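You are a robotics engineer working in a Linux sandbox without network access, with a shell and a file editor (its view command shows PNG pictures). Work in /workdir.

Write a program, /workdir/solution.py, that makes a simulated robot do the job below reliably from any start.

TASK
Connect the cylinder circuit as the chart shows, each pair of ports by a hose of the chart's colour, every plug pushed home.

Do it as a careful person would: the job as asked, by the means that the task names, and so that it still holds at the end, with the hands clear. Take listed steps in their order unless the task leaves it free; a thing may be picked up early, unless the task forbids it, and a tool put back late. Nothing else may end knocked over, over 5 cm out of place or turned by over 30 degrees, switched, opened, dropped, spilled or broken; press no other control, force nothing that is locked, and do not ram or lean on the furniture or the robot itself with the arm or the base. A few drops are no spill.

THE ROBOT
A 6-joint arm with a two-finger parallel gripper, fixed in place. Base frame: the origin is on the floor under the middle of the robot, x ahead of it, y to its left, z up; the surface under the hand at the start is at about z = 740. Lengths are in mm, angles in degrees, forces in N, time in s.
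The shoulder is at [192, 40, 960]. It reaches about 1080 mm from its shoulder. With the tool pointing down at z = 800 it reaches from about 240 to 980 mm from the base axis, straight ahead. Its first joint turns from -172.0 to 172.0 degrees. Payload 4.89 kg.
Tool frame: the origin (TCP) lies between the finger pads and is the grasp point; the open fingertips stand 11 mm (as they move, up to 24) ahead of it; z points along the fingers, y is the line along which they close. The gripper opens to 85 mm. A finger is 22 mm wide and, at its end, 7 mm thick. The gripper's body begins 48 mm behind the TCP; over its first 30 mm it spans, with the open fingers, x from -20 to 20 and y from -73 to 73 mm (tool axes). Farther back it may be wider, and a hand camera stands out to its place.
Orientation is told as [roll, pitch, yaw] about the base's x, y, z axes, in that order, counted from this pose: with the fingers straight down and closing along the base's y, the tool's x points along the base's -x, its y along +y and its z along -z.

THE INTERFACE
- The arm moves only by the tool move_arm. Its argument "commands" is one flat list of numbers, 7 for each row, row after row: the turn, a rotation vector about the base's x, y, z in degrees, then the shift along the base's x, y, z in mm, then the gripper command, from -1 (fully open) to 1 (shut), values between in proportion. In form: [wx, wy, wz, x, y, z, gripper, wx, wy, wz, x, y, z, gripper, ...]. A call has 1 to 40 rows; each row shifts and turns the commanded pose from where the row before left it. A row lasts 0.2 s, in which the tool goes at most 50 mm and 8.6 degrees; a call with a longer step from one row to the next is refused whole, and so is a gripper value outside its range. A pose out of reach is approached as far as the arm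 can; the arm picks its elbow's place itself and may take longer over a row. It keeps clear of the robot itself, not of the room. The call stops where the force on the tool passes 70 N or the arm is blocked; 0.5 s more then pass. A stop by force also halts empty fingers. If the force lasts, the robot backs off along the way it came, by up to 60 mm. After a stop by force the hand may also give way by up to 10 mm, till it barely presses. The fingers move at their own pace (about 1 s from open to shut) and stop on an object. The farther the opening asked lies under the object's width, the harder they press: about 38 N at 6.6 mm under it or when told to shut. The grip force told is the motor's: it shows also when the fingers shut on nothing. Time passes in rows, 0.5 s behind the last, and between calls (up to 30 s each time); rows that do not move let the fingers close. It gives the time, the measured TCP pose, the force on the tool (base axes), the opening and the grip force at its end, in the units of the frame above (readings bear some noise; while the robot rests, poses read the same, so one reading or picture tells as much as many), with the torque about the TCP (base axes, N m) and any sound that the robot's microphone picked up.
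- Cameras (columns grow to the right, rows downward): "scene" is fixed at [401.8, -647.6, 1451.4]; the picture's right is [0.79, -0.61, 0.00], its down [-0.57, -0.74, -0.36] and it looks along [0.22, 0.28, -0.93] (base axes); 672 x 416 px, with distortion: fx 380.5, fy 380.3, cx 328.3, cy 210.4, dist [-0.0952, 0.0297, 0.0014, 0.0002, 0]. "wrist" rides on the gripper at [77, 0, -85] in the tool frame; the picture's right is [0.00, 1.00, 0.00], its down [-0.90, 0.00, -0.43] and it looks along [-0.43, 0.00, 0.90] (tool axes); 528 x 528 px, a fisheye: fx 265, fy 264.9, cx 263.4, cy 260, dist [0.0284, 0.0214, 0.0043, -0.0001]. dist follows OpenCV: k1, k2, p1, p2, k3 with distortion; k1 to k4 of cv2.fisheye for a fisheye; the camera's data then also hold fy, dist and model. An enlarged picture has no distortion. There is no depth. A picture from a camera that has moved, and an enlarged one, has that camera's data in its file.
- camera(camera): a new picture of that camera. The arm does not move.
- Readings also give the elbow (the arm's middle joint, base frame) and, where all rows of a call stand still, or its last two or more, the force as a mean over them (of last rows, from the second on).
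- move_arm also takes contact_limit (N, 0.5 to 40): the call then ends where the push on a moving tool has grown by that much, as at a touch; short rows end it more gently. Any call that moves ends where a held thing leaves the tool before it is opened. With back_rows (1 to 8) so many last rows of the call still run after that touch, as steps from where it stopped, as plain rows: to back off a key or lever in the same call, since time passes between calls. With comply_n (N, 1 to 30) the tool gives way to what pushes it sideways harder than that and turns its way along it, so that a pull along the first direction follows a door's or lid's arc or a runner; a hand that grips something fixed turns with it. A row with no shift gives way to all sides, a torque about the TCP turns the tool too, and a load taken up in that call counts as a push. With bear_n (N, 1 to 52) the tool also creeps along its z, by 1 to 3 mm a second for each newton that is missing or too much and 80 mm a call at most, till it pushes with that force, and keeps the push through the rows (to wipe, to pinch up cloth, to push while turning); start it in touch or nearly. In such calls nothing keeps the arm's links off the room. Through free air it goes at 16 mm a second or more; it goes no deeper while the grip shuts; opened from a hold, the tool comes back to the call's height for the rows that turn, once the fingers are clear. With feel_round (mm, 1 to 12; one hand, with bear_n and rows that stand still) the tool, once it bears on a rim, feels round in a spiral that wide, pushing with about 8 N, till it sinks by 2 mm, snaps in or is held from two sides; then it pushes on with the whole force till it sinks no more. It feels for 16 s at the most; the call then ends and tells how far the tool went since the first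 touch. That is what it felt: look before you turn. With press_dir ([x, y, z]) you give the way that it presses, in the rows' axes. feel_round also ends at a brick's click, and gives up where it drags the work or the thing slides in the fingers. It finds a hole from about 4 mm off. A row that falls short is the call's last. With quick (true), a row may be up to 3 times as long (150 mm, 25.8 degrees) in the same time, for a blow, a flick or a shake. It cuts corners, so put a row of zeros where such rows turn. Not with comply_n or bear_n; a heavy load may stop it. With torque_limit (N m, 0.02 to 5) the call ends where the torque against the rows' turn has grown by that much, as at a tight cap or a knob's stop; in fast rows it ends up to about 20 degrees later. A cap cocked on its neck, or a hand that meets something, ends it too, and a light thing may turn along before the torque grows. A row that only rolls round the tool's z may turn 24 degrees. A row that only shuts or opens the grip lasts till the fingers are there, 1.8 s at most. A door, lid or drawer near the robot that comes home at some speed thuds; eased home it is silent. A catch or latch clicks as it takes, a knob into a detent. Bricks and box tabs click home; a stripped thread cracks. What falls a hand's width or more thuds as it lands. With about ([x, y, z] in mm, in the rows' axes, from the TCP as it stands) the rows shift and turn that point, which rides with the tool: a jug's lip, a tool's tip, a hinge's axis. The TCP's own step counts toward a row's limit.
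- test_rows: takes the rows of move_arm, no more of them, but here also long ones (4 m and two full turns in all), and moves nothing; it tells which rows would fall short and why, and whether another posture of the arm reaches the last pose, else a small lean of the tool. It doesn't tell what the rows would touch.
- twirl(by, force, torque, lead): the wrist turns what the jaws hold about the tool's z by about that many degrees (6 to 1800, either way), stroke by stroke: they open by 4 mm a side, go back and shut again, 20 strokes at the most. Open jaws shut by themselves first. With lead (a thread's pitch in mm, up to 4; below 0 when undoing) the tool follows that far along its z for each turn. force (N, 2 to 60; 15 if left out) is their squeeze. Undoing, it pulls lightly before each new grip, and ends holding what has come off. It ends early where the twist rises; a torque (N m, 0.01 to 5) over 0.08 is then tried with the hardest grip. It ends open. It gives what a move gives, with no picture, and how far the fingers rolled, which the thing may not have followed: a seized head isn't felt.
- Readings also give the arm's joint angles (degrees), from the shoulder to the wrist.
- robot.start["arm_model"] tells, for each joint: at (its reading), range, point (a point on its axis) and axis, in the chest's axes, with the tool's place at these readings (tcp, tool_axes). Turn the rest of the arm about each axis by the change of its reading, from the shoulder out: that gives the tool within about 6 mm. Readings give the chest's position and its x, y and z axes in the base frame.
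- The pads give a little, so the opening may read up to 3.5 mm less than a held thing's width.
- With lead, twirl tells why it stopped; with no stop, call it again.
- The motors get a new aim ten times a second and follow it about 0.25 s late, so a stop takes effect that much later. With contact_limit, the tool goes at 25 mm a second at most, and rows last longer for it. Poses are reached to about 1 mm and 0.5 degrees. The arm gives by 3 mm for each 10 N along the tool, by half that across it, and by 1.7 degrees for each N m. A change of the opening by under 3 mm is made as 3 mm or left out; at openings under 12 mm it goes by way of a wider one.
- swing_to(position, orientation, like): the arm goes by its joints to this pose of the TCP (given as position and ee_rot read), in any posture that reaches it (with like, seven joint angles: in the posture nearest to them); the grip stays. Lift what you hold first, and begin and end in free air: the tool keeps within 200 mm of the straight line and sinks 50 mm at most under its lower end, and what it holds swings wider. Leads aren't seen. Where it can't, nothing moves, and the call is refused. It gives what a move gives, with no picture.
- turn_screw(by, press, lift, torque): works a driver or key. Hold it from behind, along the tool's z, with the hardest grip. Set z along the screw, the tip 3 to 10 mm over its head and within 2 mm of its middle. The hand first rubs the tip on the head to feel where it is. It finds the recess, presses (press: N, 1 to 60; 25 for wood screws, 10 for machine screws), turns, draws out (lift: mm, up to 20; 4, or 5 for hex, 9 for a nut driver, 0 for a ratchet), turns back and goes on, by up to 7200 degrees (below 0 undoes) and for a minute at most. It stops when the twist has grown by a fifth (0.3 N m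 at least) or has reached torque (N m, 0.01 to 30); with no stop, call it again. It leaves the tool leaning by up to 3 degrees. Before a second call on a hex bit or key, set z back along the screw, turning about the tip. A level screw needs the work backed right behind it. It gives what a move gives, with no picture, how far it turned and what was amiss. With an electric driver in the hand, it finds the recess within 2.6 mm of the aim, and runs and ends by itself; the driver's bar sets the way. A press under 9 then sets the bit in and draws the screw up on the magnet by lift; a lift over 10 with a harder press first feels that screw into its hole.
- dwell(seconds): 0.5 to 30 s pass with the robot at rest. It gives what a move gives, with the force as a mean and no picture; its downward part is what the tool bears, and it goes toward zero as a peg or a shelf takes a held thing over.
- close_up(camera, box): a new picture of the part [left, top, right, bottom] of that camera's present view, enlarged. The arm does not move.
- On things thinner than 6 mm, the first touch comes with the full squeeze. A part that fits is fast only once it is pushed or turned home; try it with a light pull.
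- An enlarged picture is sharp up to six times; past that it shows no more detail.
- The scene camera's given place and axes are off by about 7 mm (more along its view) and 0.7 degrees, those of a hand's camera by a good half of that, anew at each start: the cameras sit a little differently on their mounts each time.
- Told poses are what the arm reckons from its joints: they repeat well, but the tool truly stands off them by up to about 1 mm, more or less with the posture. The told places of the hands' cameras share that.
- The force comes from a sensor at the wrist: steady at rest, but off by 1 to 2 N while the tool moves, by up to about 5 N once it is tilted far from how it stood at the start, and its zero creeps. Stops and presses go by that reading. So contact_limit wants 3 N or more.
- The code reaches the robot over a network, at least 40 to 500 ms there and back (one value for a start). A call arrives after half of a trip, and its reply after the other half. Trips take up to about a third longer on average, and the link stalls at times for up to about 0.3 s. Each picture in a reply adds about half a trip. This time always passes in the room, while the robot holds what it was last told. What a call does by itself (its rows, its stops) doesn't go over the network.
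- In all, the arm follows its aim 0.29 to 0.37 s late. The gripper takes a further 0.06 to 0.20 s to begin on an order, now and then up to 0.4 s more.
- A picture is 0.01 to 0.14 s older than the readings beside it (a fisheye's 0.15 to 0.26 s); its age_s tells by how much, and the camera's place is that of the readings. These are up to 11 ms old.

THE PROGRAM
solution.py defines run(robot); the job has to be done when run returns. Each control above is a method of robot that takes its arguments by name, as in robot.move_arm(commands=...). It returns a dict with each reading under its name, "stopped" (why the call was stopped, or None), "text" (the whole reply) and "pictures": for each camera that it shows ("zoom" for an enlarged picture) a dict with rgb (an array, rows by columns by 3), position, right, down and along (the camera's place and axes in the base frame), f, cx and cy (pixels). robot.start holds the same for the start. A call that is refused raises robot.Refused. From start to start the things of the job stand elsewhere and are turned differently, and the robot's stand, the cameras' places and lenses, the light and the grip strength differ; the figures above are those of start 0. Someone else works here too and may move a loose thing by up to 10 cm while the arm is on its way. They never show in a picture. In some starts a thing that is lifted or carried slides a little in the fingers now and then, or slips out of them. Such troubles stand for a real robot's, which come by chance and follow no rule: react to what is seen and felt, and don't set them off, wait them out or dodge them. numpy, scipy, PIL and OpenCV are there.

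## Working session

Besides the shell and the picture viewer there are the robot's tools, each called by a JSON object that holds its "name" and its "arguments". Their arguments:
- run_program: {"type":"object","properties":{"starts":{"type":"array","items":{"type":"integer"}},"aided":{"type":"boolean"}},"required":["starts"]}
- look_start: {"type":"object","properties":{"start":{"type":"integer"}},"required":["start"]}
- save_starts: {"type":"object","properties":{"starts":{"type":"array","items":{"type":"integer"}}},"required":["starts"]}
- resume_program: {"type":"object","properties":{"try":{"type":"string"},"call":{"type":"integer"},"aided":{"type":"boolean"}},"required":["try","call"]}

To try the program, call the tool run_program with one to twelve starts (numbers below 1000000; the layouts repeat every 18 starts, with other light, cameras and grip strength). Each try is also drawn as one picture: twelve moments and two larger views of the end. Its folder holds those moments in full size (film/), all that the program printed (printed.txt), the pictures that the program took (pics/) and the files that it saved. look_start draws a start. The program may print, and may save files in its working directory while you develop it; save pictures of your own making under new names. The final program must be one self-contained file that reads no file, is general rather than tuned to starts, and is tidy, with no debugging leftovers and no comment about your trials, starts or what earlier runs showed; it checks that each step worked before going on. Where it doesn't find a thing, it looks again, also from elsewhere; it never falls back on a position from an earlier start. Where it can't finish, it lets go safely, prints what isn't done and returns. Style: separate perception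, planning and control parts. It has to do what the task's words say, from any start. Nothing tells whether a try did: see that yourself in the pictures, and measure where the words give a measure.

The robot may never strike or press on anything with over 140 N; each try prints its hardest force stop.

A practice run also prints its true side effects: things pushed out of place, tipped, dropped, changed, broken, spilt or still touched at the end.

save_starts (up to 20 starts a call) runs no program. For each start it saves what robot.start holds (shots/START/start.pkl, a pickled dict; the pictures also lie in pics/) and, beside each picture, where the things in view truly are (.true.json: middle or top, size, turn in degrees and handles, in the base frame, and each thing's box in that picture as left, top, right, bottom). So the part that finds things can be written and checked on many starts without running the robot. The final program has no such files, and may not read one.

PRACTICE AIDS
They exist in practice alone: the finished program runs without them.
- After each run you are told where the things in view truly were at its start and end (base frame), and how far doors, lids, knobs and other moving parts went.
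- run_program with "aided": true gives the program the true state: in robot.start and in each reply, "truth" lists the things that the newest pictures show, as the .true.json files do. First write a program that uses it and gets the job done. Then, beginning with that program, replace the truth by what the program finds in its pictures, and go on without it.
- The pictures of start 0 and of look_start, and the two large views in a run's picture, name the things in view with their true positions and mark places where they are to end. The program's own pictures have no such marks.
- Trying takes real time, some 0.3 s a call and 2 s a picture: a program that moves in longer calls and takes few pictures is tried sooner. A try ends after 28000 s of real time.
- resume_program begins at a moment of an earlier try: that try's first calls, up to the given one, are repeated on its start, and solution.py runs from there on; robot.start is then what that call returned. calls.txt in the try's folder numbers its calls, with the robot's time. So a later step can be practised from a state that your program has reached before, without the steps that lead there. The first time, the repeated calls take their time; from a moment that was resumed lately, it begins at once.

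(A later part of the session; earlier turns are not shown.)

```bash
cd /workdir; ls -R runs/003_start0; cut -c1-600 runs/003_start0/printed.txt | head -120; cat runs/003_start0/calls.txt
```

```text
runs/003_start0:
calls.txt
film
film.png
pics
printed.txt
solution.py

runs/003_start0/film:
00_0s.png
01_0s.png
02_0s.png
03_6s.png
04_6s.png
05_6s.png
06_6s.png
07_6s.png
08_6s.png
09_10s.png
10_10s.png
11_10s.png

runs/003_start0/pics:
000_scene.json
000_scene.png
000_wrist.json
000_wrist.png
003_wrist.json
003_wrist.png
004_zoom.json
004_zoom.png
005_zoom.json
005_zoom.png
008_wrist.json
008_wrist.png
009_zoom.json
009_zoom.png
011_wrist.json
011_wrist.png
013_zoom.json
013_zoom.png
[{'name': 'blue hose', 'centre': [753.0, 5.0, 743.0], 'corners': [[802.0, 48.0, 742.0], [676.0, -9.0, 747.0], [696.0, -49.0, 747.0], [815.0, 18.0, 742.0]], 'top_z': 747.0}, {'name': 'blue hose plug', 'centre': [657.0, -19.0, 747.0], 'size': [14.0, 14.0, 47.0], 'yaw': -60.0, 'tilt': 90, 'foot_top_z': [740.0, 754.0]}, {'name': 'blue hose plug', 'centre': [676.0, -58.0, 747.0], 'size': [14.0, 14.0, 47.0], 'yaw': 116.0, 'tilt': 90, 'foot_top_z': [740.0, 754.0]}, {'name': 'yellow hose', 'centre': [761.0, -62.0, 743.0], 'corners': [[812.0, -35.0, 742.0], [789.0, -10.0, 742.0], [692.0, -100.0, 747.0]
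['Refused', 'start']
t: 2.2
position: [500.2, -330.0, 929.8]
ee_rot: [0.1, 0.2, -40.0]
wrist_force: [0.0, -0.9, -0.8]
wrist_torque: [0.12, -0.02, 0.02]
finger_gap: 85.3
finger_force: 0.1
joint angles: [-51.0, 13.3, 0.0, 107.6, 120.8, 90.0, -11.0]
elbow: [126.8, -72.0, 1374.1]
chest position: [0.0, 0.1, 959.9]
chest axes: [[1.0, 0.0001, 0.0], [-0.0001, 1.0, 0.0], [0.0, 0.0, 1.0]] ['stopped', 'text', 't', 'position', 'ee_rot', 'wrist_force', 'wrist_torque', 'finger_gap', 'finger_force', 'joint angles', 'elbow', 'chest position', 'chest axes', 'truth', 'pictures'] [] 1.2155756950378418
t: 3.2
position: [500.0, -330.0, 920.0]
ee_rot: [0.1, 0.1, -39.9]
wrist_force: [0.5, -0.2, 0.5]
wrist_torque: [0.01, 0.04, 0.0]
finger_gap: 85.3
finger_force: 0.1
joint angles: [-51.0, 14.0, 0.0, 108.4, 122.3, 89.9, -11.1]
elbow: [129.9, -76.0, 1371.9]
joints allow a turn about the tool's z of: [180.0, -160.0]
chest position: [0.0, 0.1, 959.9]
chest axes: [[1.0, 0.0, 0.0], [0.0, 1.0, 0.0], [0.0, 0.0, 1.0]] ['stopped', 'text', 't', 'position', 'ee_rot', 'wrist_force', 'wrist_torque', 'finger_gap', 'finger_force', 'joint angles', 'elbow', "joints allow a turn about the tool's z of", 'chest position', 'chest axes', 'truth', 'pictures'] [] 1.900928258895874
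taken ['stopped', 'text', 'taken', 'truth', 'pictures'] ['wrist'] 3.6020772457122803
[{'name': 'blue hose', 'centre': [753.0, 5.0, 743.0], 'corners': [[802.0, 48.0, 742.0], [676.0, -9.0, 747.0], [696.0, -49.0, 747.0], [815.0, 18.0, 742.0]], 'top_z': 747.0}, {'name': 'blue hose plug', 'centre': [657.0, -19.0, 747.0], 'size': [14.0, 14.0, 47.0], 'yaw': -60.0, 'tilt': 90, 'foot_top_z': [740.0, 754.0]}, {'name': 'blue hose plug', 'centre': [676.0, -58.0, 747.0], 'size': [14.0, 14.0, 47.0], 'yaw': 116.0, 'tilt': 90, 'foot_top_z': [740.0, 754.0]}, {'name': 'yellow hose', 'centre': [761.0, -62.0, 743.0], 'corners': [[812.0, -35.0, 742.0], [789.0, -10.0, 742.0], [692.0, -100.0, 747.0]
1.30 times; it has an f, cx and cy of its own ['stopped', 'text', '1.30 times; it has an f, cx and cy of its own', 'truth', 'pictures'] {'position': array([ 441.4, -280.5, 1005.7]), 'right': array([6.409e-01, 7.676e-01, 7.000e-04]), 'down': array([ 0.6935, -0.5794,  0.4282]), 'along': array([ 0.3291, -0.2739, -0.9037]), 'f': 344.2, 'cx': 271.3, 'cy': 365.0, 'age_s': 0.2, 'rgb': (528, 528, 3)} 4.824035167694092
4.98 times; it has an f, cx and cy of its own ['stopped', 'text', '4.98 times; it has an f, cx and cy of its own', 'truth', 'pictures'] {'position': array([ 441.4, -280.5, 1005.7]), 'right': array([6.409e-01, 7.676e-01, 7.000e-04]), 'down': array([ 0.6935, -0.5794,  0.4282]), 'along': array([ 0.3291, -0.274 , -0.9037]), 'f': 1320.9, 'cx': 282.1, 'cy': 527.8, 'age_s': 0.173, 'rgb': (528, 528, 3)} 5.866377592086792
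t: 5.5
position: [269.8, -450.4, 849.8]
ee_rot: [0.3, 0.0, -40.0]
wrist_force: [0.1, -0.3, 0.0]
wrist_torque: [0.05, 0.0, 0.02]
finger_gap: 85.3
finger_force: 0.1
joint angles: [-80.8, 14.2, 0.0, 121.3, 135.3, 89.8, -40.8]
elbow: [83.8, -102.1, 1371.9]
chest position: [-0.1, 0.1, 959.9]
chest axes: [[1.0, -0.0002, 0.0], [0.0002, 1.0, 0.0], [0.0, 0.0, 1.0]]
[{'name': 'blue hose', 'centre': [753.0, 5.0, 743.0], 'corners': [[802.0, 48.0, 742.0], [676.0, -9.0, 747.0], [696.0, -49.0, 747.0], [815.0, 18.0, 742.0]], 'top_z': 747.0}, {'name': 'blue hose plug', 'centre': [657.0, -19.0, 747.0], 'size': [14.0, 14.0, 47.0], 'yaw': -60.0, 'tilt': 90, 'foot_top_z': [740.0, 754.0]}, {'name': 'blue hose plug', 'centre': [676.0, -58.0, 747.0], 'size': [14.0, 14.0, 47.0], 'yaw': 116.0, 'tilt': 90, 'foot_top_z': [740.0, 754.0]}, {'name': 'yellow hose', 'centre': [761.0, -62.0, 743.0], 'corners': [[812.0, -35.0, 742.0], [789.0, -10.0, 742.0], [692.0, -100.0, 747.0]
t: 8.1
position: [270.0, -450.2, 849.7]
ee_rot: [0.1, 0.1, -39.9]
wrist_force: [0.4, -0.2, -0.1]
mean force: [0.29, -0.27, -0.12]
wrist_torque: [0.06, 0.04, 0.02]
finger_gap: 14.3
finger_force: 0.1
joint angles: [-80.6, 14.2, 0.0, 121.3, 135.4, 90.0, -40.7]
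elbow: [83.8, -102.1, 1371.9]
joints allow a turn about the tool's z of: [210.0, -130.0]
chest position: [0.0, 0.1, 959.9]
chest axes: [[1.0, 0.0, 0.0], [0.0, 1.0, 0.0], [0.0, 0.0, 1.0]]
t: 9.8
position: [449.9, -329.7, 999.8]
ee_rot: [-0.1, 0.1, -39.9]
wrist_force: [-0.3, -0.1, -0.2]
wrist_torque: [0.01, -0.06, 0.0]
finger_gap: 14.3
finger_force: 0.0
joint angles: [-55.4, 3.8, 0.0, 107.5, 111.3, 90.2, -15.5]
elbow: [82.0, -19.1, 1384.3]
chest position: [0.0, 0.2, 959.9]
chest axes: [[1.0, 0.0002, 0.0], [-0.0002, 1.0, 0.0], [0.0, 0.0, 1.0]]
{'position': array([ 401.8, -647.6, 1451.4]), 'right': array([ 0.7938, -0.6082,  0.    ]), 'down': array([-0.5677, -0.7409, -0.3589]), 'along': array([ 0.2183,  0.2849, -0.9334]), 'f': 352.1, 'cx': 328.1, 'cy': 211.4, 'age_s': 0.045, 'rgb': (416, 672, 3)} 13.985830545425415
1 2.2 s swing_to
2 3.2 s move_arm
3 3.4 s camera
4 3.6 s close_up
5 3.8 s close_up
6 5.5 s swing_to
7 5.7 s camera
8 5.9 s close_up
9 8.1 s move_arm
10 8.2 s camera
11 9.8 s swing_to
12 10.0 s close_up
```

```bash
cd /workdir; cat > dev/m.py <<'E'
#!/usr/bin/env python3
# montage: m.py out cols size files...
import sys, cv2, numpy as np, os
out,cols,size=sys.argv[1],int(sys.argv[2]),int(sys.argv[3])
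ims=[]
for f in sys.argv[4:]:
    im=cv2.imread(f)
    s=size/im.shape[1]
    im=cv2.resize(im,None,fx=s,fy=s,interpolation=cv2.INTER_AREA if s<1 else cv2.INTER_CUBIC)
    cv2.putText(im,os.path.basename(f)[:-4],(3,14),0,0.5,(0,255,0),1); ims.append(im)
h=max(i.shape[0] for i in ims)
ims=[cv2.copyMakeBorder(i,0,h-i.shape[0],0,size-i.shape[1],0) for i in ims]
while len(ims)%cols: ims.append(ims[0]*0)
cv2.imwrite(out,np.vstack([np.hstack(ims[j:j+cols]) for j in range(0,len(ims),cols)]))
E
chmod +x dev/m.py; cd runs/003_start0/pics; ../../../dev/m.py /workdir/dev/o.png 3 528 003_wrist.png 004_zoom.png 005_zoom.png 008_wrist.png 009_zoom.png 011_wrist.png; cd /workdir; python3 - <<'E'
import json
for i in range(18):
    t=json.load(open(f'shots/{i}/pics/000_scene.true.json'))['things']
    print(i,len(t),sorted(set(x['name'] for x in t)))
E
```

```text
0 16 ['black hose', 'black hose plug', 'blue hose', 'blue hose plug', 'yellow hose', 'yellow hose plug']
1 16 ['black hose', 'black hose plug', 'blue hose', 'blue hose plug', 'yellow hose', 'yellow hose plug']
2 16 ['black hose', 'black hose plug', 'blue hose', 'blue hose plug', 'yellow hose', 'yellow hose plug']
3 16 ['black hose', 'black hose plug', 'blue hose', 'blue hose plug', 'yellow hose', 'yellow hose plug']
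4 16 ['black hose', 'black hose plug', 'blue hose', 'blue hose plug', 'yellow hose', 'yellow hose plug']
5 16 ['black hose', 'black hose plug', 'blue hose', 'blue hose plug', 'yellow hose', 'yellow hose plug']
6 16 ['black hose', 'black hose plug', 'blue hose', 'blue hose plug', 'yellow hose', 'yellow hose plug']
7 16 ['black hose', 'black hose plug', 'blue hose', 'blue hose plug', 'yellow hose', 'yellow hose plug']
8 16 ['black hose', 'black hose plug', 'blue hose', 'blue hose plug', 'yellow hose', 'yellow hose plug']
9 16 ['black hose', 'black hose plug', 'blue hose', 'blue hose plug', 'yellow hose', 'yellow hose plug']
10 16 ['black hose', 'black hose plug', 'blue hose', 'blue hose plug', 'yellow hose', 'yellow hose plug']
11 16 ['black hose', 'black hose plug', 'blue hose', 'blue hose plug', 'yellow hose', 'yellow hose plug']
12 16 ['black hose', 'black hose plug', 'blue hose', 'blue hose plug', 'yellow hose', 'yellow hose plug']
13 16 ['black hose', 'black hose plug', 'blue hose', 'blue hose plug', 'yellow hose', 'yellow hose plug']
14 16 ['black hose', 'black hose plug', 'blue hose', 'blue hose plug', 'yellow hose', 'yellow hose plug']
15 16 ['black hose', 'black hose plug', 'blue hose', 'blue hose plug', 'yellow hose', 'yellow hose plug']
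16 16 ['black hose', 'black hose plug', 'blue hose', 'blue hose plug', 'yellow hose', 'yellow hose plug']
17 16 ['black hose', 'black hose plug', 'blue hose', 'blue hose plug', 'yellow hose', 'yellow hose plug']
```

View /workdir/dev/o.png

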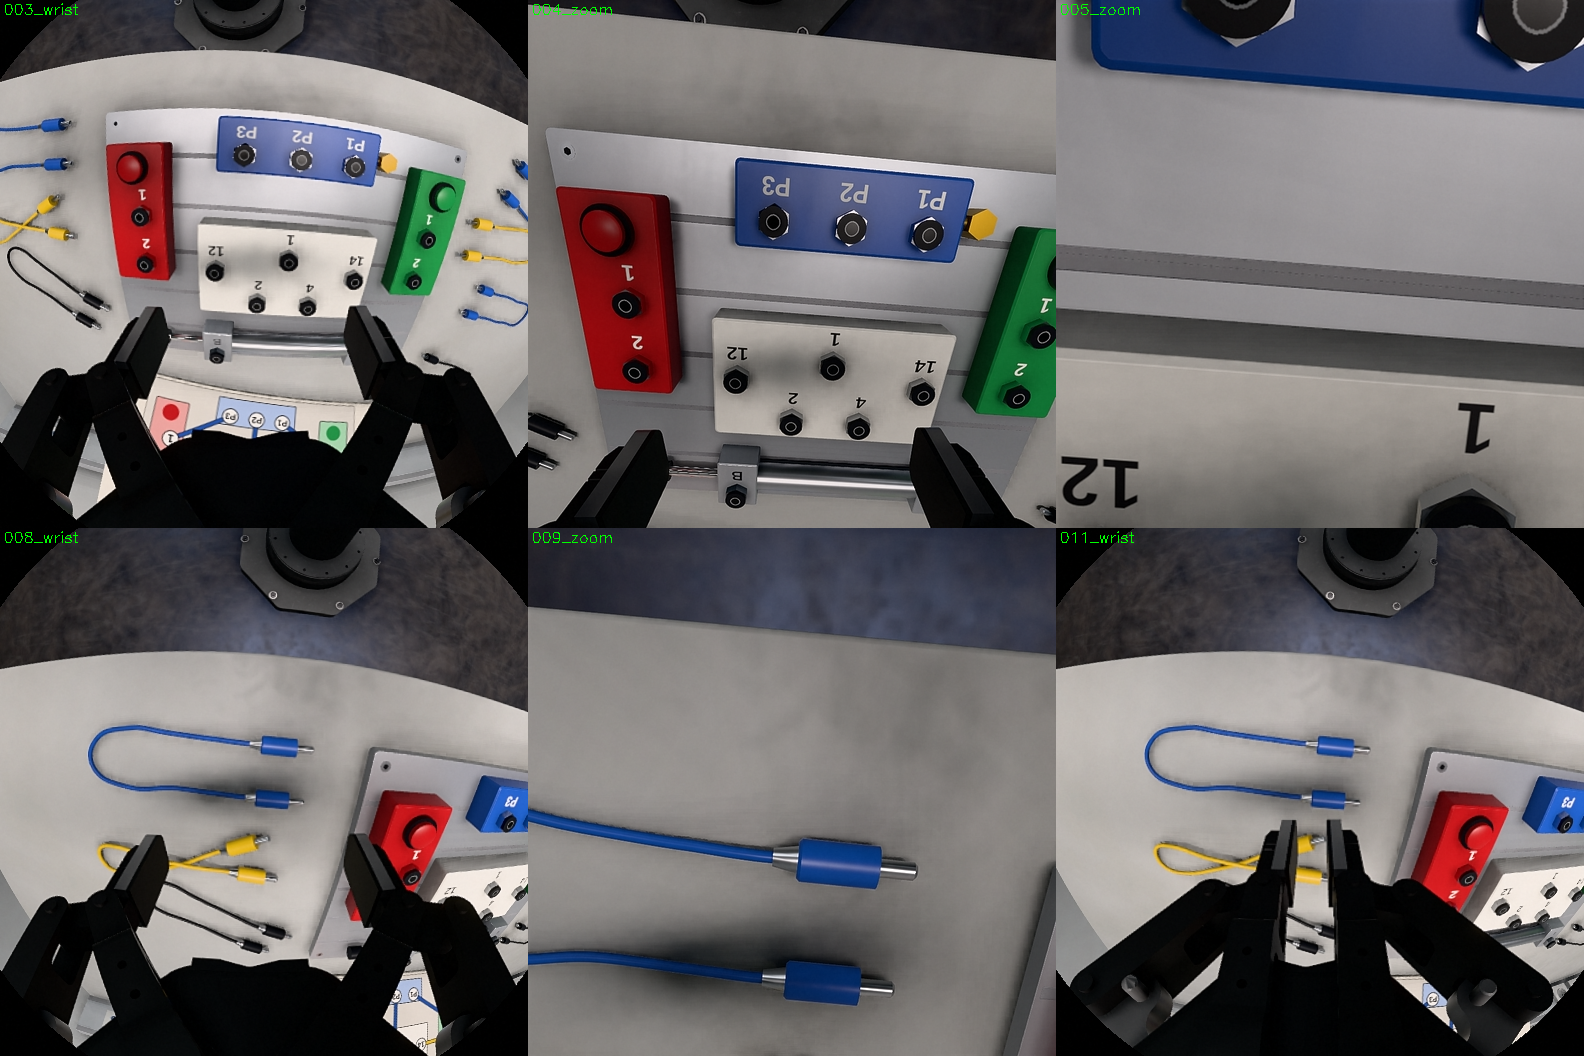

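```bash
cd /workdir
cat > dev/base.py <<'E'
import numpy as np, cv2, pickle, time
from scipy.spatial.transform import Rotation as Rot
R0=np.diag([-1.,1,-1])
UP=np.array([0,0,1.])
def unit(v):
    v=np.asarray(v,float); return v/np.linalg.norm(v)
def rot_of(e): return Rot.from_euler('xyz',e,degrees=True).as_matrix()@R0
def euler_of(R): return Rot.from_matrix(R@R0.T).as_euler('xyz',degrees=True).tolist()
def tool_rot(yaw,pitch=0):
    return Rot.from_euler('ZY',[yaw,pitch],degrees=True).as_matrix()@R0
class Arm:
    def __init__(s,robot):
        s.r=robot; s.grip=-1; s.upd(robot.start); s.log=[]
    def upd(s,r):
        s.last=r; s.p=np.array(r['position']); s.R=rot_of(r['ee_rot']); s.q=np.array(r['joint angles']); s.gap=r['finger_gap']; s.F=np.array(r['wrist_force']); return r
    def rows(s,p,R,step=40,rstep=7):
        d=np.asarray(p,float)-s.p; w=Rot.from_matrix(R@s.R.T).as_rotvec(degrees=True)
        n=int(max(1,np.ceil(np.linalg.norm(d)/step),np.ceil(np.linalg.norm(w)/rstep)))
        return [list(w/n)+list(d/n)+[s.grip]]*n
    def move(s,p,R=None,step=40,rstep=7,**k):
        R=s.R if R is None else R
        rows=s.rows(p,R,step,rstep)
        for i in range(0,len(rows),40):
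            r=s.upd(s.r.move_arm(commands=[float(x) for row in rows[i:i+40] for x in row],**k))
            if r['stopped']: print('STOP',r['stopped']); break
        return r
    def swing(s,p,R,**k):
        return s.upd(s.r.swing_to(position=[float(x) for x in p],orientation=euler_of(R),**k))
    def gap_to(s,g):
        s.grip=float(np.clip(1-2*g/85,-1,1)); return s.upd(s.r.move_arm(commands=[0,0,0,0,0,0,s.grip]))
    def pic(s,cam='wrist',box=None,tag=''):
        if box is None: r=s.r.camera(camera=cam); p=r['pictures'][cam]
        else: r=s.r.close_up(camera=cam,box=[int(b) for b in box]); p=r['pictures']['zoom']
        p=dict(p,tcp=s.p.copy(),R=s.R.copy(),q=s.q.copy(),cam=cam,truth=r.get('truth'),tag=tag,gap=s.gap); s.log.append(p); return p
    def save(s): pickle.dump(s.log,open('log.pkl','wb'))
def project(p,X):
    X=np.atleast_2d(X)-p['position']; c=X@np.array([p['right'],p['down'],p['along']]).T
    if p.get('model')=='fisheye':
        r=np.hypot(c[:,0],c[:,1]); th=np.arctan2(r,c[:,2]); k=p['dist']
        d=th*(1+k[0]*th**2+k[1]*th**4+k[2]*th**6+k[3]*th**8)/np.maximum(r,1e-9)
        return np.c_[p['cx']+p['f']*d*c[:,0],p['cy']+p['fy']*d*c[:,1]]
    x,y=c[:,0]/c[:,2],c[:,1]/c[:,2]
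    if p.get('model')=='radial':
        k1,k2,p1,p2,k3=p['dist']; r2=x*x+y*y; g=1+k1*r2+k2*r2*r2+k3*r2**3
        x,y=x*g+2*p1*x*y+p2*(r2+2*x*x),y*g+p1*(r2+2*y*y)+2*p2*x*y
    return np.c_[p['cx']+p['f']*x,p['cy']+p.get('fy',p['f'])*y]
E
cat dev/base.py > solution.py; cat >> solution.py <<'E'
def run(robot):
    a=Arm(robot)
    C=np.array([515,-315,775.])
    def look(target,yaw,pitch,dist,half):
        R=tool_rot(yaw,pitch)
        cam=R@np.array([77,0,-85.]); d=R@unit([-0.15,0,1])
        a.swing(target-d*dist-cam,R)
        a.upd(robot.dwell(seconds=0.5))
        w=a.pic()
        u=project(w,target)[0]
        a.pic(box=[u[0]-half,max(0,u[1]-half),u[0]+half,u[1]+half])
    look(C,-45,0,330,150)
    look(C,45,0,330,150)
    look(C,-135,0,330,150)
    look(C,-45,-35,300,150)
    look(C,45,-45,300,150)
    look(C,-135,-45,300,150)
    a.swing([480,-330,950],tool_rot(-45+90,0))
    a.pic('scene')
    u=project(a.log[-1],a.p+[0,0,50])[0]
    a.pic('scene',[u[0]-120,u[1]-100,u[0]+120,u[1]+100])
    a.save()
E
```

```text
(no output)
```

{"name": "run_program", "arguments": {"starts": [0]}}

```text
start 0: the program ran to its end; ended at 38 s after 27 calls; force stops 0; side effects: none; picture: runs/004_start0/film.png
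truly, at the start (base frame, mm): blue hose middle [753.0, 5.0, 743.0]; blue hose plug middle [657.0, -19.0, 747.0], turned -60.0 degrees; blue hose plug middle [676.0, -58.0, 747.0], turned 116.0 degrees; yellow hose middle [761.0, -62.0, 743.0]; yellow hose plug middle [677.0, -115.0, 747.0], turned -44.0 degrees; yellow hose plug middle [708.0, -146.0, 747.0], turned 134.0 degrees; blue hose middle [879.0, -106.0, 743.0]; blue hose plug middle [786.0, -140.0, 747.0], turned -53.0 degrees; blue hose plug middle [810.0, -177.0, 747.0], turned 122.0 degrees; black hose middle [946.0, -250.0, 743.0]; black hose plug middle [847.0, -264.0, 747.0], turned -67.0 degrees; black hose plug middle [863.0, -305.0, 747.0], turned 110.0 degrees; blue hose middle [210.0, -504.0, 743.0]; blue hose plug middle [265.0, -422.0, 747.0], turned 127.0 degrees; blue hose plug middle [295.0, -454.0, 747.0], turned 133.0 degrees; yellow hose middle [274.0, -587.0, 746.0]
truly, at the end (base frame, mm): blue hose middle [753.0, 5.0, 743.0]; blue hose plug middle [657.0, -19.0, 747.0], turned -60.0 degrees; blue hose plug middle [676.0, -58.0, 747.0], turned 116.0 degrees; yellow hose middle [761.0, -62.0, 743.0]; yellow hose plug middle [677.0, -115.0, 747.0], turned -44.0 degrees; yellow hose plug middle [708.0, -146.0, 747.0], turned 134.0 degrees; blue hose middle [879.0, -106.0, 743.0]; blue hose plug middle [786.0, -140.0, 747.0], turned -53.0 degrees; blue hose plug middle [810.0, -177.0, 747.0], turned 122.0 degrees; black hose middle [946.0, -250.0, 743.0]; black hose plug middle [847.0, -264.0, 747.0], turned -67.0 degrees; black hose plug middle [863.0, -305.0, 747.0], turned 110.0 degrees; blue hose middle [210.0, -504.0, 743.0]; blue hose plug middle [265.0, -422.0, 747.0],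 turned 127.0 degrees; blue hose plug middle [295.0, -454.0, 747.0], turned 133.0 degrees; yellow hose middle [274.0, -587.0, 746.0]
```

```bash
cd /workdir/runs/004_start0; ls . pics; ../../dev/m.py /workdir/dev/o.png 3 528 $(ls pics/*zoom.png)
```

```text
.:
calls.txt
film
film.png
log.pkl
pics
printed.txt
solution.py

pics:
000_scene.json
000_scene.png
000_wrist.json
000_wrist.png
003_wrist.json
003_wrist.png
004_zoom.json
004_zoom.png
008_wrist.json
008_wrist.png
009_zoom.json
009_zoom.png
013_wrist.json
013_wrist.png
014_zoom.json
014_zoom.png
018_wrist.json
018_wrist.png
019_zoom.json
019_zoom.png
023_wrist.json
023_wrist.png
024_zoom.json
024_zoom.png
028_wrist.json
028_wrist.png
029_zoom.json
029_zoom.png
032_scene.json
032_scene.png
033_zoom.json
033_zoom.png
```

View /workdir/dev/o.png

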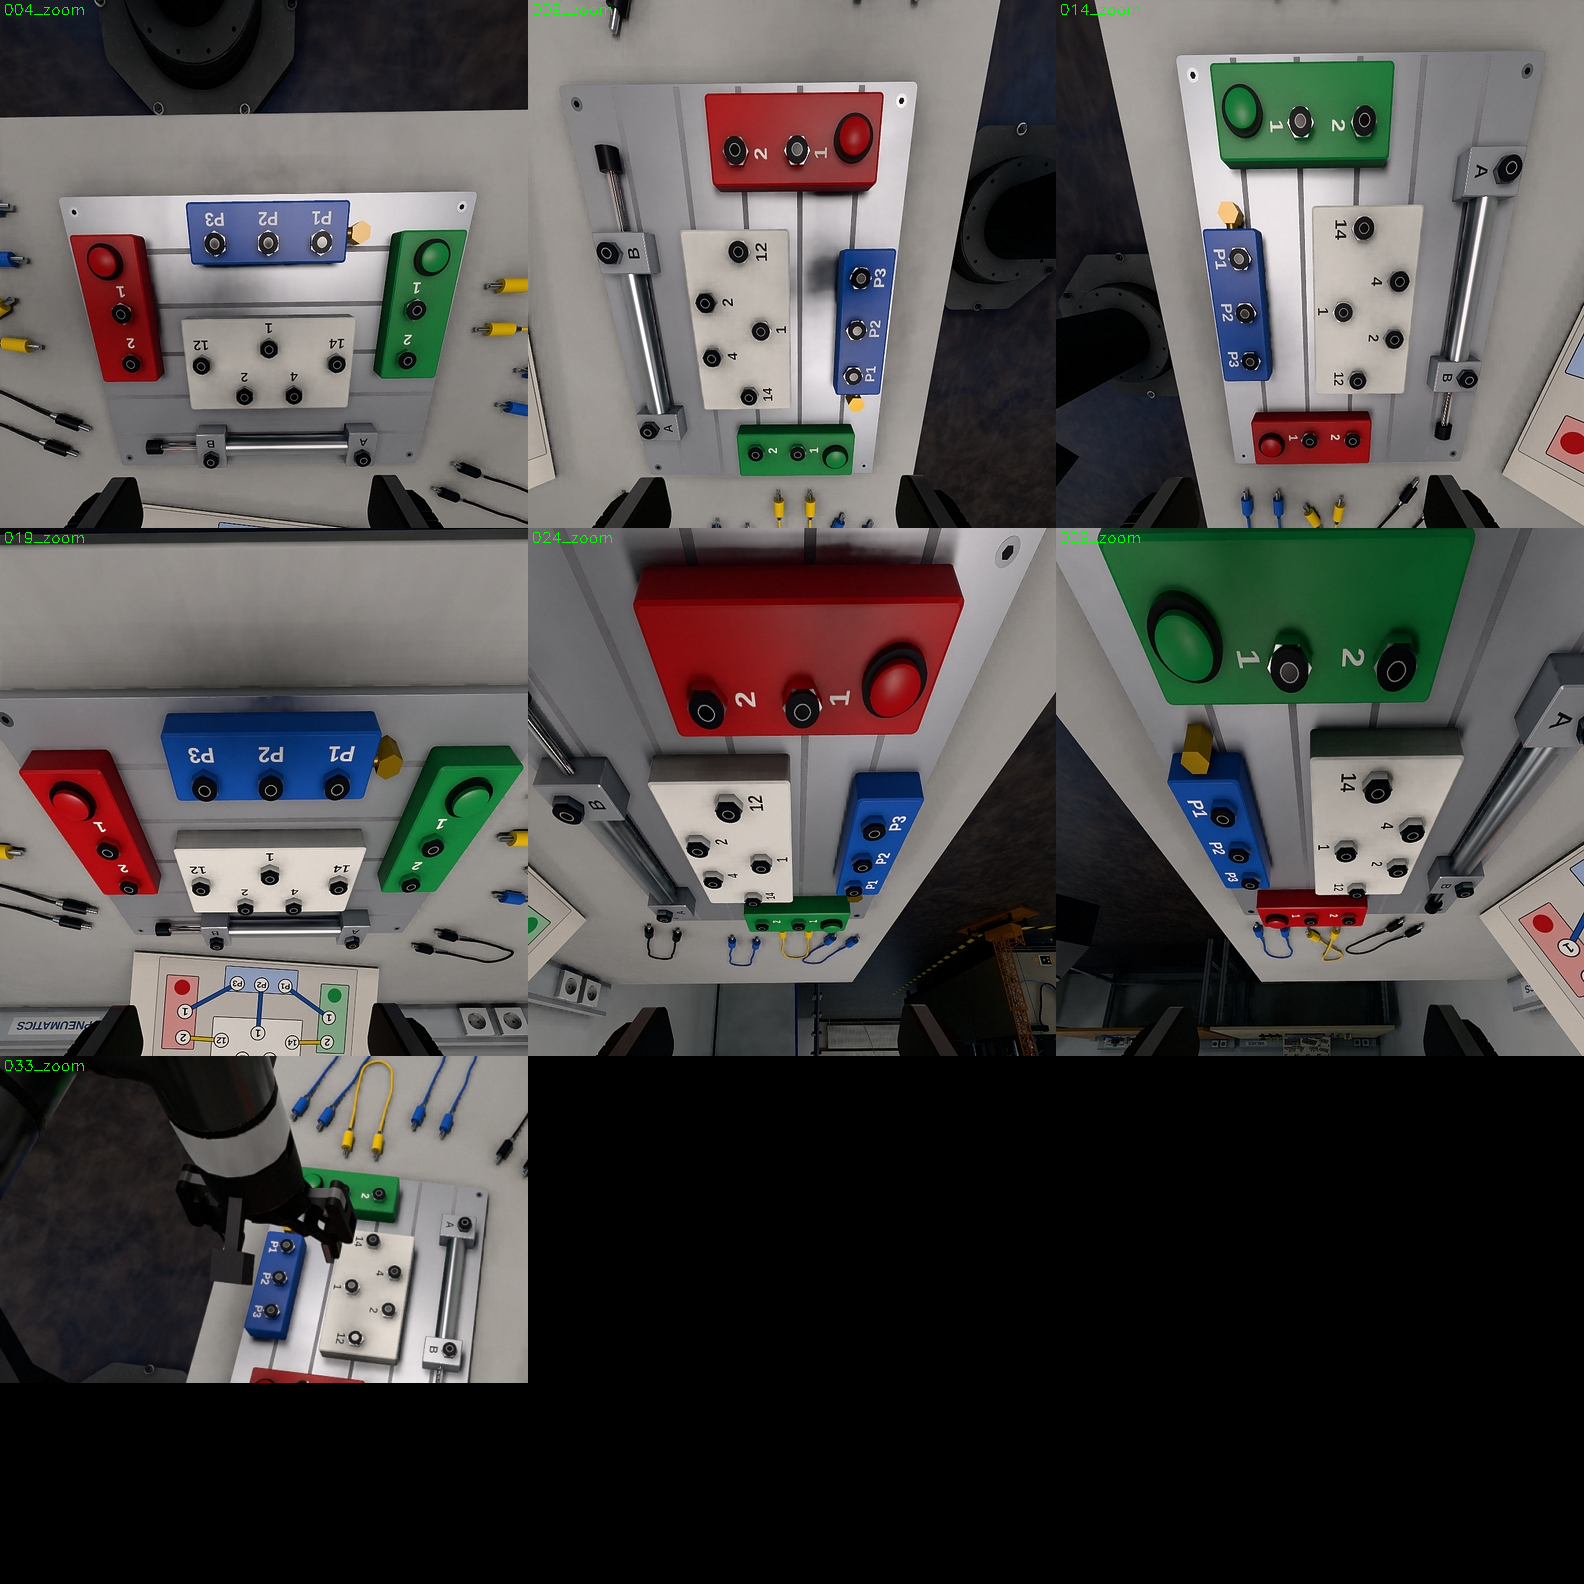

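```bash
cd /workdir; cat > dev/ba.py <<'E'
import sys; sys.path.insert(0,'dev')
from base import *
from scipy.optimize import least_squares
L=pickle.load(open('runs/004_start0/log.pkl','rb'))
Z=[p for p in L if p['cam']=='wrist' and 'model' not in p]
names='P1 P2 P3 g1 g2 r1 r2 v1 v2 v4 v12 v14 A B'.split()
obs=[dict(P1=(322,242),P2=(268,243),P3=(215,244),g1=(417,310),g2=(408,361),r1=(121,314),r2=(130,365),v1=(269,349),v2=(245,397),v4=(294,396),v12=(201,366),v14=(337,365),A=(363,459),B=(211,461)),
dict(P1=(854,376),P2=(857,330),P3=(861,278),g1=(797,454),g2=(755,454),r1=(797,149),r2=(734,150),v1=(761,331),v2=(705,302),v4=(711,358),v12=(738,251),v14=(749,397),A=(649,431),B=(606,253)),
dict(P1=(1239,258),P2=(1245,313),P3=(1250,361),g1=(1300,121),g2=(1365,120),r1=(1310,441),r2=(1353,441),v1=(1343,312),v2=(1395,340),v4=(1400,281),v12=(1357,380),v14=(1364,227),A=(1513,167),B=(1469,379)),
dict(P1=(337,789),P2=(271,790),P3=(204,791),g1=(433,848),g2=(411,886),r1=(107,852),r2=(129,888),v1=(270,877),v2=(245,909),v4=(294,909),v12=(200,889),v14=(339,888),A=(353,943),B=(216,944)),
dict(P2=(863,866),P3=(874,832),r1=(802,709),r2=(706,712),v1=(761,866),v2=(696,848),v4=(712,883),v12=(728,811),B=(568,813)),
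dict(P1=(1223,817),P2=(1239,855),g1=(1290,673),g2=(1397,670),v1=(1346,854),v2=(1398,870),v4=(1413,832),v14=(1378,792))]
obs=[{k:np.array([v[0]%528,v[1]%528],float) for k,v in o.items()} for o in obs]
def corr(p,x):
    q=dict(p); M=np.array([p['right'],p['down'],p['along']]).T
    q['position']=p['position']+M@x[:3]; M2=M@Rot.from_rotvec(x[3:6],degrees=True).as_matrix()
    q['right'],q['down'],q['along']=M2.T; return q
def res(x):
    X=x[6:].reshape(-1,3); r=[]
    for p,o in zip(Z,obs):
        q=corr(p,x)
        for k,v in o.items(): r+=list(project(q,X[names.index(k)])[0]-v)
    return np.r_[r,x[:3]/30,x[3:6]/3]
x=np.r_[np.zeros(6),np.tile([515,-315,780],14)]
s=least_squares(res,x); x=s.x
print(np.round(x[:6],2),np.std(s.fun))
# refine by ring matching
for it in range(2):
  X=x[6:].reshape(-1,3)
  for p,o in zip(Z,obs):
    q=corr(p,x); g=cv2.cvtColor(p['rgb'],cv2.COLOR_RGB2GRAY).astype(np.float32)
    for k in o:
        c=X[names.index(k)]; ax=np.arange(-10,10.01,0.125); gx,gy=np.meshgrid(ax,ax)
        uv=project(q,np.c_[c[0]+gx.ravel(),c[1]+gy.ravel(),np.full(gx.size,c[2])]).astype(np.float32).reshape(*gx.shape,2)
        im=cv2.remap(g,uv[...,0],uv[...,1],cv2.INTER_CUBIC)
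        t=np.arange(-6.5,6.51,0.125); rr=np.hypot(*np.meshgrid(t,t)); T=np.exp(-(rr-3.9)**2/2/0.6**2).astype(np.float32)
        m=cv2.matchTemplate(im,T,cv2.TM_CCOEFF_NORMED,mask=(rr<6.5).astype(np.float32)); j,i=np.unravel_index(m.argmax(),m.shape)
        d=np.array([i-m.shape[1]//2,j-m.shape[0]//2,0])*0.125
        o[k]=project(q,c+d)[0]
        if it==1 and k=='r1':
            R2=np.hypot(gx-d[0],gy-d[1]); print(round(float(m.max()),2),[int(im[(R2>=r)&(R2<r+0.5)].mean()) for r in np.arange(0,10,0.5)])
  s=least_squares(res,x); x=s.x
  print(np.round(x[:6],2),np.std(s.fun))
X=x[6:].reshape(-1,3); D=dict(zip(names,X))
u=unit((D['r1']+D['r2']-D['g1']-D['g2'])*[1,1,0]); v=np.cross(UP,u); o=D['v1']
print('u',u,'v',v,o)
for k in names: print(k,np.round([(D[k]-o)@u,(D[k]-o)@v,D[k][2]],2))
pickle.dump((x[:6],D,u,v),open('dev/ba0.pkl','wb'))
for p in L[:4]:
    print(np.round(p['R'].T@(p['position']-p['tcp']),2), np.round(p['R'].T@p['along'],4))
E
python3 dev/ba.py
```

```text
[ 3.01 -1.34 -5.25 -0.31  0.08  0.47] 0.45347644775446855
[ 2.61 -1.52 -0.2  -0.09  0.25  0.38] 0.2547035918613802
0.93 [2, 3, 4, 3, -2, 3, 39, 69, 50, 13, 0, 4, 6, 6, 4, 6, 17, 33, 42, 44]
0.63 [96, 97, 97, 98, 94, 83, 109, 144, 88, 26, 23, 28, 28, 27, 23, 19, 52, 110, 124, 98]
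0.95 [11, 9, 5, 0, 1, 21, 54, 72, 60, 30, 8, 5, 8, 9, 9, 13, 23, 36, 46, 51]
0.94 [8, 8, 7, 1, 0, 21, 72, 115, 90, 32, 7, 6, 8, 10, 12, 17, 28, 39, 45, 45]
0.78 [14, 13, 14, 14, 15, 8, 22, 117, 64, 7, 15, 15, 15, 15, 15, 12, 26, 51, 57, 48]
[ 2.49 -1.45  1.83  0.    0.27  0.37] 0.1540100607073852
u [-0.70258227 -0.71160253  0.        ] v [ 0.71160253 -0.70258227  0.        ] [ 539.33222591 -327.16694082  789.37103266]
P1 [-45.72 -91.54 789.36]
P2 [ 4.0000e-02 -9.1520e+01  7.8935e+02]
P3 [ 45.71 -91.46 789.39]
g1 [-137.31  -34.84  789.12]
g2 [-137.42   12.98  789.02]
r1 [137.14 -34.76 789.53]
r2 [137.08  12.9  789.62]
v1 [  0.     0.   789.37]
v2 [ 25.81  49.69 789.49]
v4 [-25.89  49.79 789.25]
v12 [ 67.59  15.84 789.52]
v14 [-67.67  15.97 789.12]
A [-107.73  129.82  788.35]
B [ 67.5  128.96 789.73]
[ 76.86   0.23 -85.6 ] [-0.4293 -0.001   0.9032]
[ 76.86   0.23 -85.6 ] [-0.4293 -0.001   0.9032]
[ 7.644e+01  6.000e-02 -8.550e+01] [-0.4286  0.0019  0.9035]
[ 7.644e+01  6.000e-02 -8.550e+01] [-0.4286  0.0019  0.9035]
```

```bash
cd /workdir; cat >> dev/ba.py <<'E'
PORTS=dict(P1=(-46,-92),P2=(0,-92),P3=(46,-92),g1=(-138,-35),g2=(-138,13),r1=(138,-35),r2=(138,13),v1=(0,0),v14=(-68,16),v12=(68,16),v4=(-26,50),v2=(26,50),A=(-108,130),B=(68,130))
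def res2(x):
    M=Rot.from_euler('z',x[9],degrees=True).as_matrix(); r=[]
    for p,o in zip(Z,obs):
        q=corr(p,x)
        for k,v in o.items(): r+=list(project(q,x[6:9]+M@np.r_[PORTS[k],0])[0]-v)
    return np.r_[r,x[:3]/30,x[3:6]/3]
s=least_squares(res2,np.r_[x[:6],o,-135]); print(np.round(s.x,2),np.std(s.fun))
E
python3 dev/ba.py | tail -1
cat >> dev/base.py <<'E'
PORTS=dict(P1=(-46,-92),P2=(0,-92),P3=(46,-92),g1=(-138,-35),g2=(-138,13),r1=(138,-35),r2=(138,13),v1=(0,0),v14=(-68,16),v12=(68,16),v4=(-26,50),v2=(26,50),A=(-108,130),B=(68,130))
def ik(p,R,flip=1):
    z=R[:,2]; W=np.asarray(p)-242*z-[60,0,960]; rho=np.hypot(W[0],W[1])
    if rho<140: return None
    q1=np.arctan2(W[1],W[0])-np.arcsin(134/rho); r=np.array([np.cos(q1),np.sin(q1),0]); n=np.cross(UP,r)
    q5=flip*np.arccos(z@n); d=(z-(z@n)*n)/np.sin(q5); phi=np.arctan2(-d@r,-d[2]); e=np.cos(phi)*r-np.sin(phi)*UP
    J=W-100*e; a,b=J@r,J[2]; c=(a*a+b*b-425**2-392**2)/(2*425*392)
    if abs(c)>1: return None
    q3=np.arccos(c); q2=np.arctan2(a,b)-np.arctan2(392*np.sin(q3),425+392*c)
    q6=np.arctan2(R[:,0]@np.cross(z,-e),-R[:,0]@e); q4=(np.degrees(q2+q3-phi)+66)%360-66
    return np.array([np.degrees(q1),np.degrees(q2),0,np.degrees(q3),q4,np.degrees(q5),np.degrees(q6)]),J[2]+960
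def frame(x,z): return np.c_[x,np.cross(z,x),z]
def grasp_rot(a,al):
    s,c=np.sin(np.radians(al)),np.cos(np.radians(al)); return frame(a*s+UP*c,a*c-UP*s)
def insert_rot(h,al):
    s,c=np.sin(np.radians(al)),np.cos(np.radians(al)); return frame(-UP*s+h*c,-UP*c-h*s)
def hdir(d): return np.array([np.cos(np.radians(d)),np.sin(np.radians(d)),0])
E
python3 - <<'E'
import sys; sys.path.insert(0,'dev')
from base import *
import json
print(ik([270,-450.2,849.7],rot_of([0.1,.1,-39.9])))
for i in range(18):
    t=json.load(open(f'shots/{i}/pics/000_scene.true.json'))['things']
    out=[]
    for k,x in enumerate(t):
        if x['name'].endswith('hose'): h=np.array(x['centre']); continue
        c=np.array(x['centre']); a=hdir(x['yaw']+90); a*=np.sign(a@(c-h))
        g=[ik(c+[0,0,19],grasp_rot(a,al)) for al in (45,)]
        out.append('%d/%d:%s'%(np.hypot(c[0]-60,c[1]),(np.degrees(np.arctan2(a[1],a[0])-np.arctan2(c[1],c[0]-60))+180)%360-180,','.join('X' if q is None else '%d'%(q[1]-740) for q in g))+('' if x['tilt']>85 else 'T%d'%x['tilt']))
    print(i,' '.join(out))
E
```

```text
  5.3949e+02 -3.2725e+02  7.8939e+02 -1.3483e+02] 0.195167072937528
(array([-80.6471268 ,  14.24540395,   0.        , 121.3363882 ,
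       135.44076024,  89.98951231, -40.74705244]), np.float64(1091.9454096885681))
0 597/-148:260 618/-148:260 627/-123:246 664/-123:245 739/-132:252 770/-134:254 830/-138:X 858/-139:X 469/101:254 511/105:255
1 621/-107:229 662/-111:234 617/-126:248 653/-124:246 751/-66:162 792/-73:173 831/-107:228 873/-109:X 636/102:248 678/106:251
2 505/-127:248 538/-128:249 594/-126:248 633/-116:239 552/-137:255 582/-135:254 663/-115:238 703/-116:239 525/128:263 558/131:263
3 545/-115:239 585/-117:240 622/-116:240 660/-117:240 689/-101:221 730/-104:225 776/-89:200 820/-93:207 498/90:245 542/95:247
4 627/-131:251 659/-132:252 708/-136:255 738/-135:254 797/-122:245 833/-125:X 856/-107:X 898/-110:X 514/124:262 548/127:262
5 564/-118:241 602/-121:244 623/-125:247 658/-125:247 719/-108:230 761/-111:233 845/-124:X 881/-126:X 495/83:240 540/89:243
6 541/-113:236 583/-107:229 641/-128:250 676/-128:249 679/-115:238 718/-118:241 788/-135:X 819/-136:X 439/119:262 475/121:262
7 583/-141:257 609/-141:257 640/-138:255 670/-137:255 718/-116:239 756/-120:242 847/-88:199 892/-91:204 474/119:261 506/130:264
8 530/-101:222 574/-100:220 615/-114:237 655/-114:237 731/-106:227 773/-109:231 868/-113:X 907/-114:X 542/107:255 582/111:256
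9 542/-133:253 572/-126:248 581/-101:222 623/-103:223 680/-136:255 709/-138:256 805/-140:X 833/-140:X 407/111:260 447/113:260
10 588/-97:215 631/-103:223 661/-122:245 697/-122:245 738/-120:243 775/-122:245 811/-126:X 846/-128:X 529/115:259 567/119:259
11 589/-106:227 631/-108:230 720/-112:234 761/-112:235 754/-97:214 797/-100:219 831/-121:X 868/-122:X 574/107:254 614/111:255
12 685/-107:229 726/-111:233 792/-103:223 835/-104:224 882/-112:X 922/-115:X 942/-93:X 986/-95:X 596/129:262 627/131:263
13 661/-129:250 695/-130:251 721/-121:244 758/-121:244 805/-120:243 842/-123:X 902/-113:X 942/-113:X 676/99:245 718/104:248
14 549/-122:245 586/-124:247 613/-128:250 647/-128:249 700/-112:234 739/-115:238 832/-146:X 855/-146:X 409/72:238 453/78:239
15 638/-124:246 673/-127:248 698/-142:258 726/-139:256 804/-112:234 845/-113:X 869/-101:220 911/-103:X 512/101:252 556/103:252
16 658/-158:263 678/-153:262 730/-137:255 760/-138:255 812/-124:X 851/-109:X 887/-139:X 915/-141:X 574/133:264 609/126:261
17 619/-124:246 654/-125:247 693/-106:228 735/-107:229 756/-137:255 785/-138:X 837/-128:X 871/-129:X 463/117:261 502/116:260
```

```bash
cd /workdir
cat dev/base.py > solution.py; cat >> solution.py <<'E'
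O=np.array([539.5,-327.25,789.4]); U=hdir(-134.83); V=np.cross(UP,U)
def port(k): return O+U*PORTS[k][0]+V*PORTS[k][1]
def show(tag,r): print(tag,r['position'],r['ee_rot'],r['wrist_force'],r['finger_gap'],r['finger_force'],r['stopped'],{k:v for k,v in r.items() if k not in('stopped', 'text', 't', 'position', 'ee_rot', 'wrist_force', 'wrist_torque', 'finger_gap', 'finger_force', 'joint angles', 'elbow', 'chest position', 'chest axes', 'truth', 'pictures',"joints allow a turn about the tool's z of")})
def run(robot):
    a=Arm(robot)
    def scene(c,half=110):
        u=project(robot.start['pictures']['scene'],c)[0]
        a.pic('scene',[max(0,u[0]-half),max(0,u[1]-half*.8),u[0]+half,min(416,u[1]+half*.8)])
    al=40; s,c=np.sin(np.radians(al)),np.cos(np.radians(al))
    ax=hdir(37); body=np.array([265,-422,747.])-1.5*ax
    R=grasp_rot(ax,al)
    low=body-2*ax-6*UP
    P=low-R@[-11,0,24]
    a.gap_to(30)
    a.swing(P+[0,0,50],R); a.pic(); a.pic(box=[180,180,350,350])
    show('down',a.move(P+[0,0,6],R))
    show('down',a.move(P-[0,0,4],R,step=2,contact_limit=4))
    a.move(a.p+[0,0,1.5]); 
    show('shut',a.gap_to(0)); a.pic(box=[180,200,350,370]); scene(body)
    tip=a.R.T@(body+25*ax-a.p); print('tip in tool',tip)
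    a.move(a.p+[0,0,60]); scene(body)
    R2=insert_rot(-U,al); T=port('r1')
    print(ik(T-R2@tip,R2))
    show('over',a.move(T+[0,0,40]-R2@tip,R2)); a.pic(); scene(T)
    show('over',a.move(T+[0,0,5]-R2@tip,R2)); a.pic(box=[180,200,350,370]); a.pic(); print([t for t in a.log[-1]['truth'] if t.get('tilt',90)<80], T)
    for k in range(9):
        show('push',a.move(a.p+[0,0,-2.5],R2))
        if a.F[2]>30: break
    a.pic(box=[180,200,350,370]); a.pic(); print([t for t in a.log[-1]['truth'] if t.get('tilt',90)<80], T)
    show('open',a.gap_to(30))
    a.move(a.p-60*a.R[:,2]); a.pic(); scene(T)
    a.move(a.p+[0,0,100])
    a.swing(T+U*60+[0,0,170],tool_rot(-45)); a.pic(); print(a.log[-1]['truth'][-5:]); scene(T)
    a.save()
E
```

```text
(no output)
```

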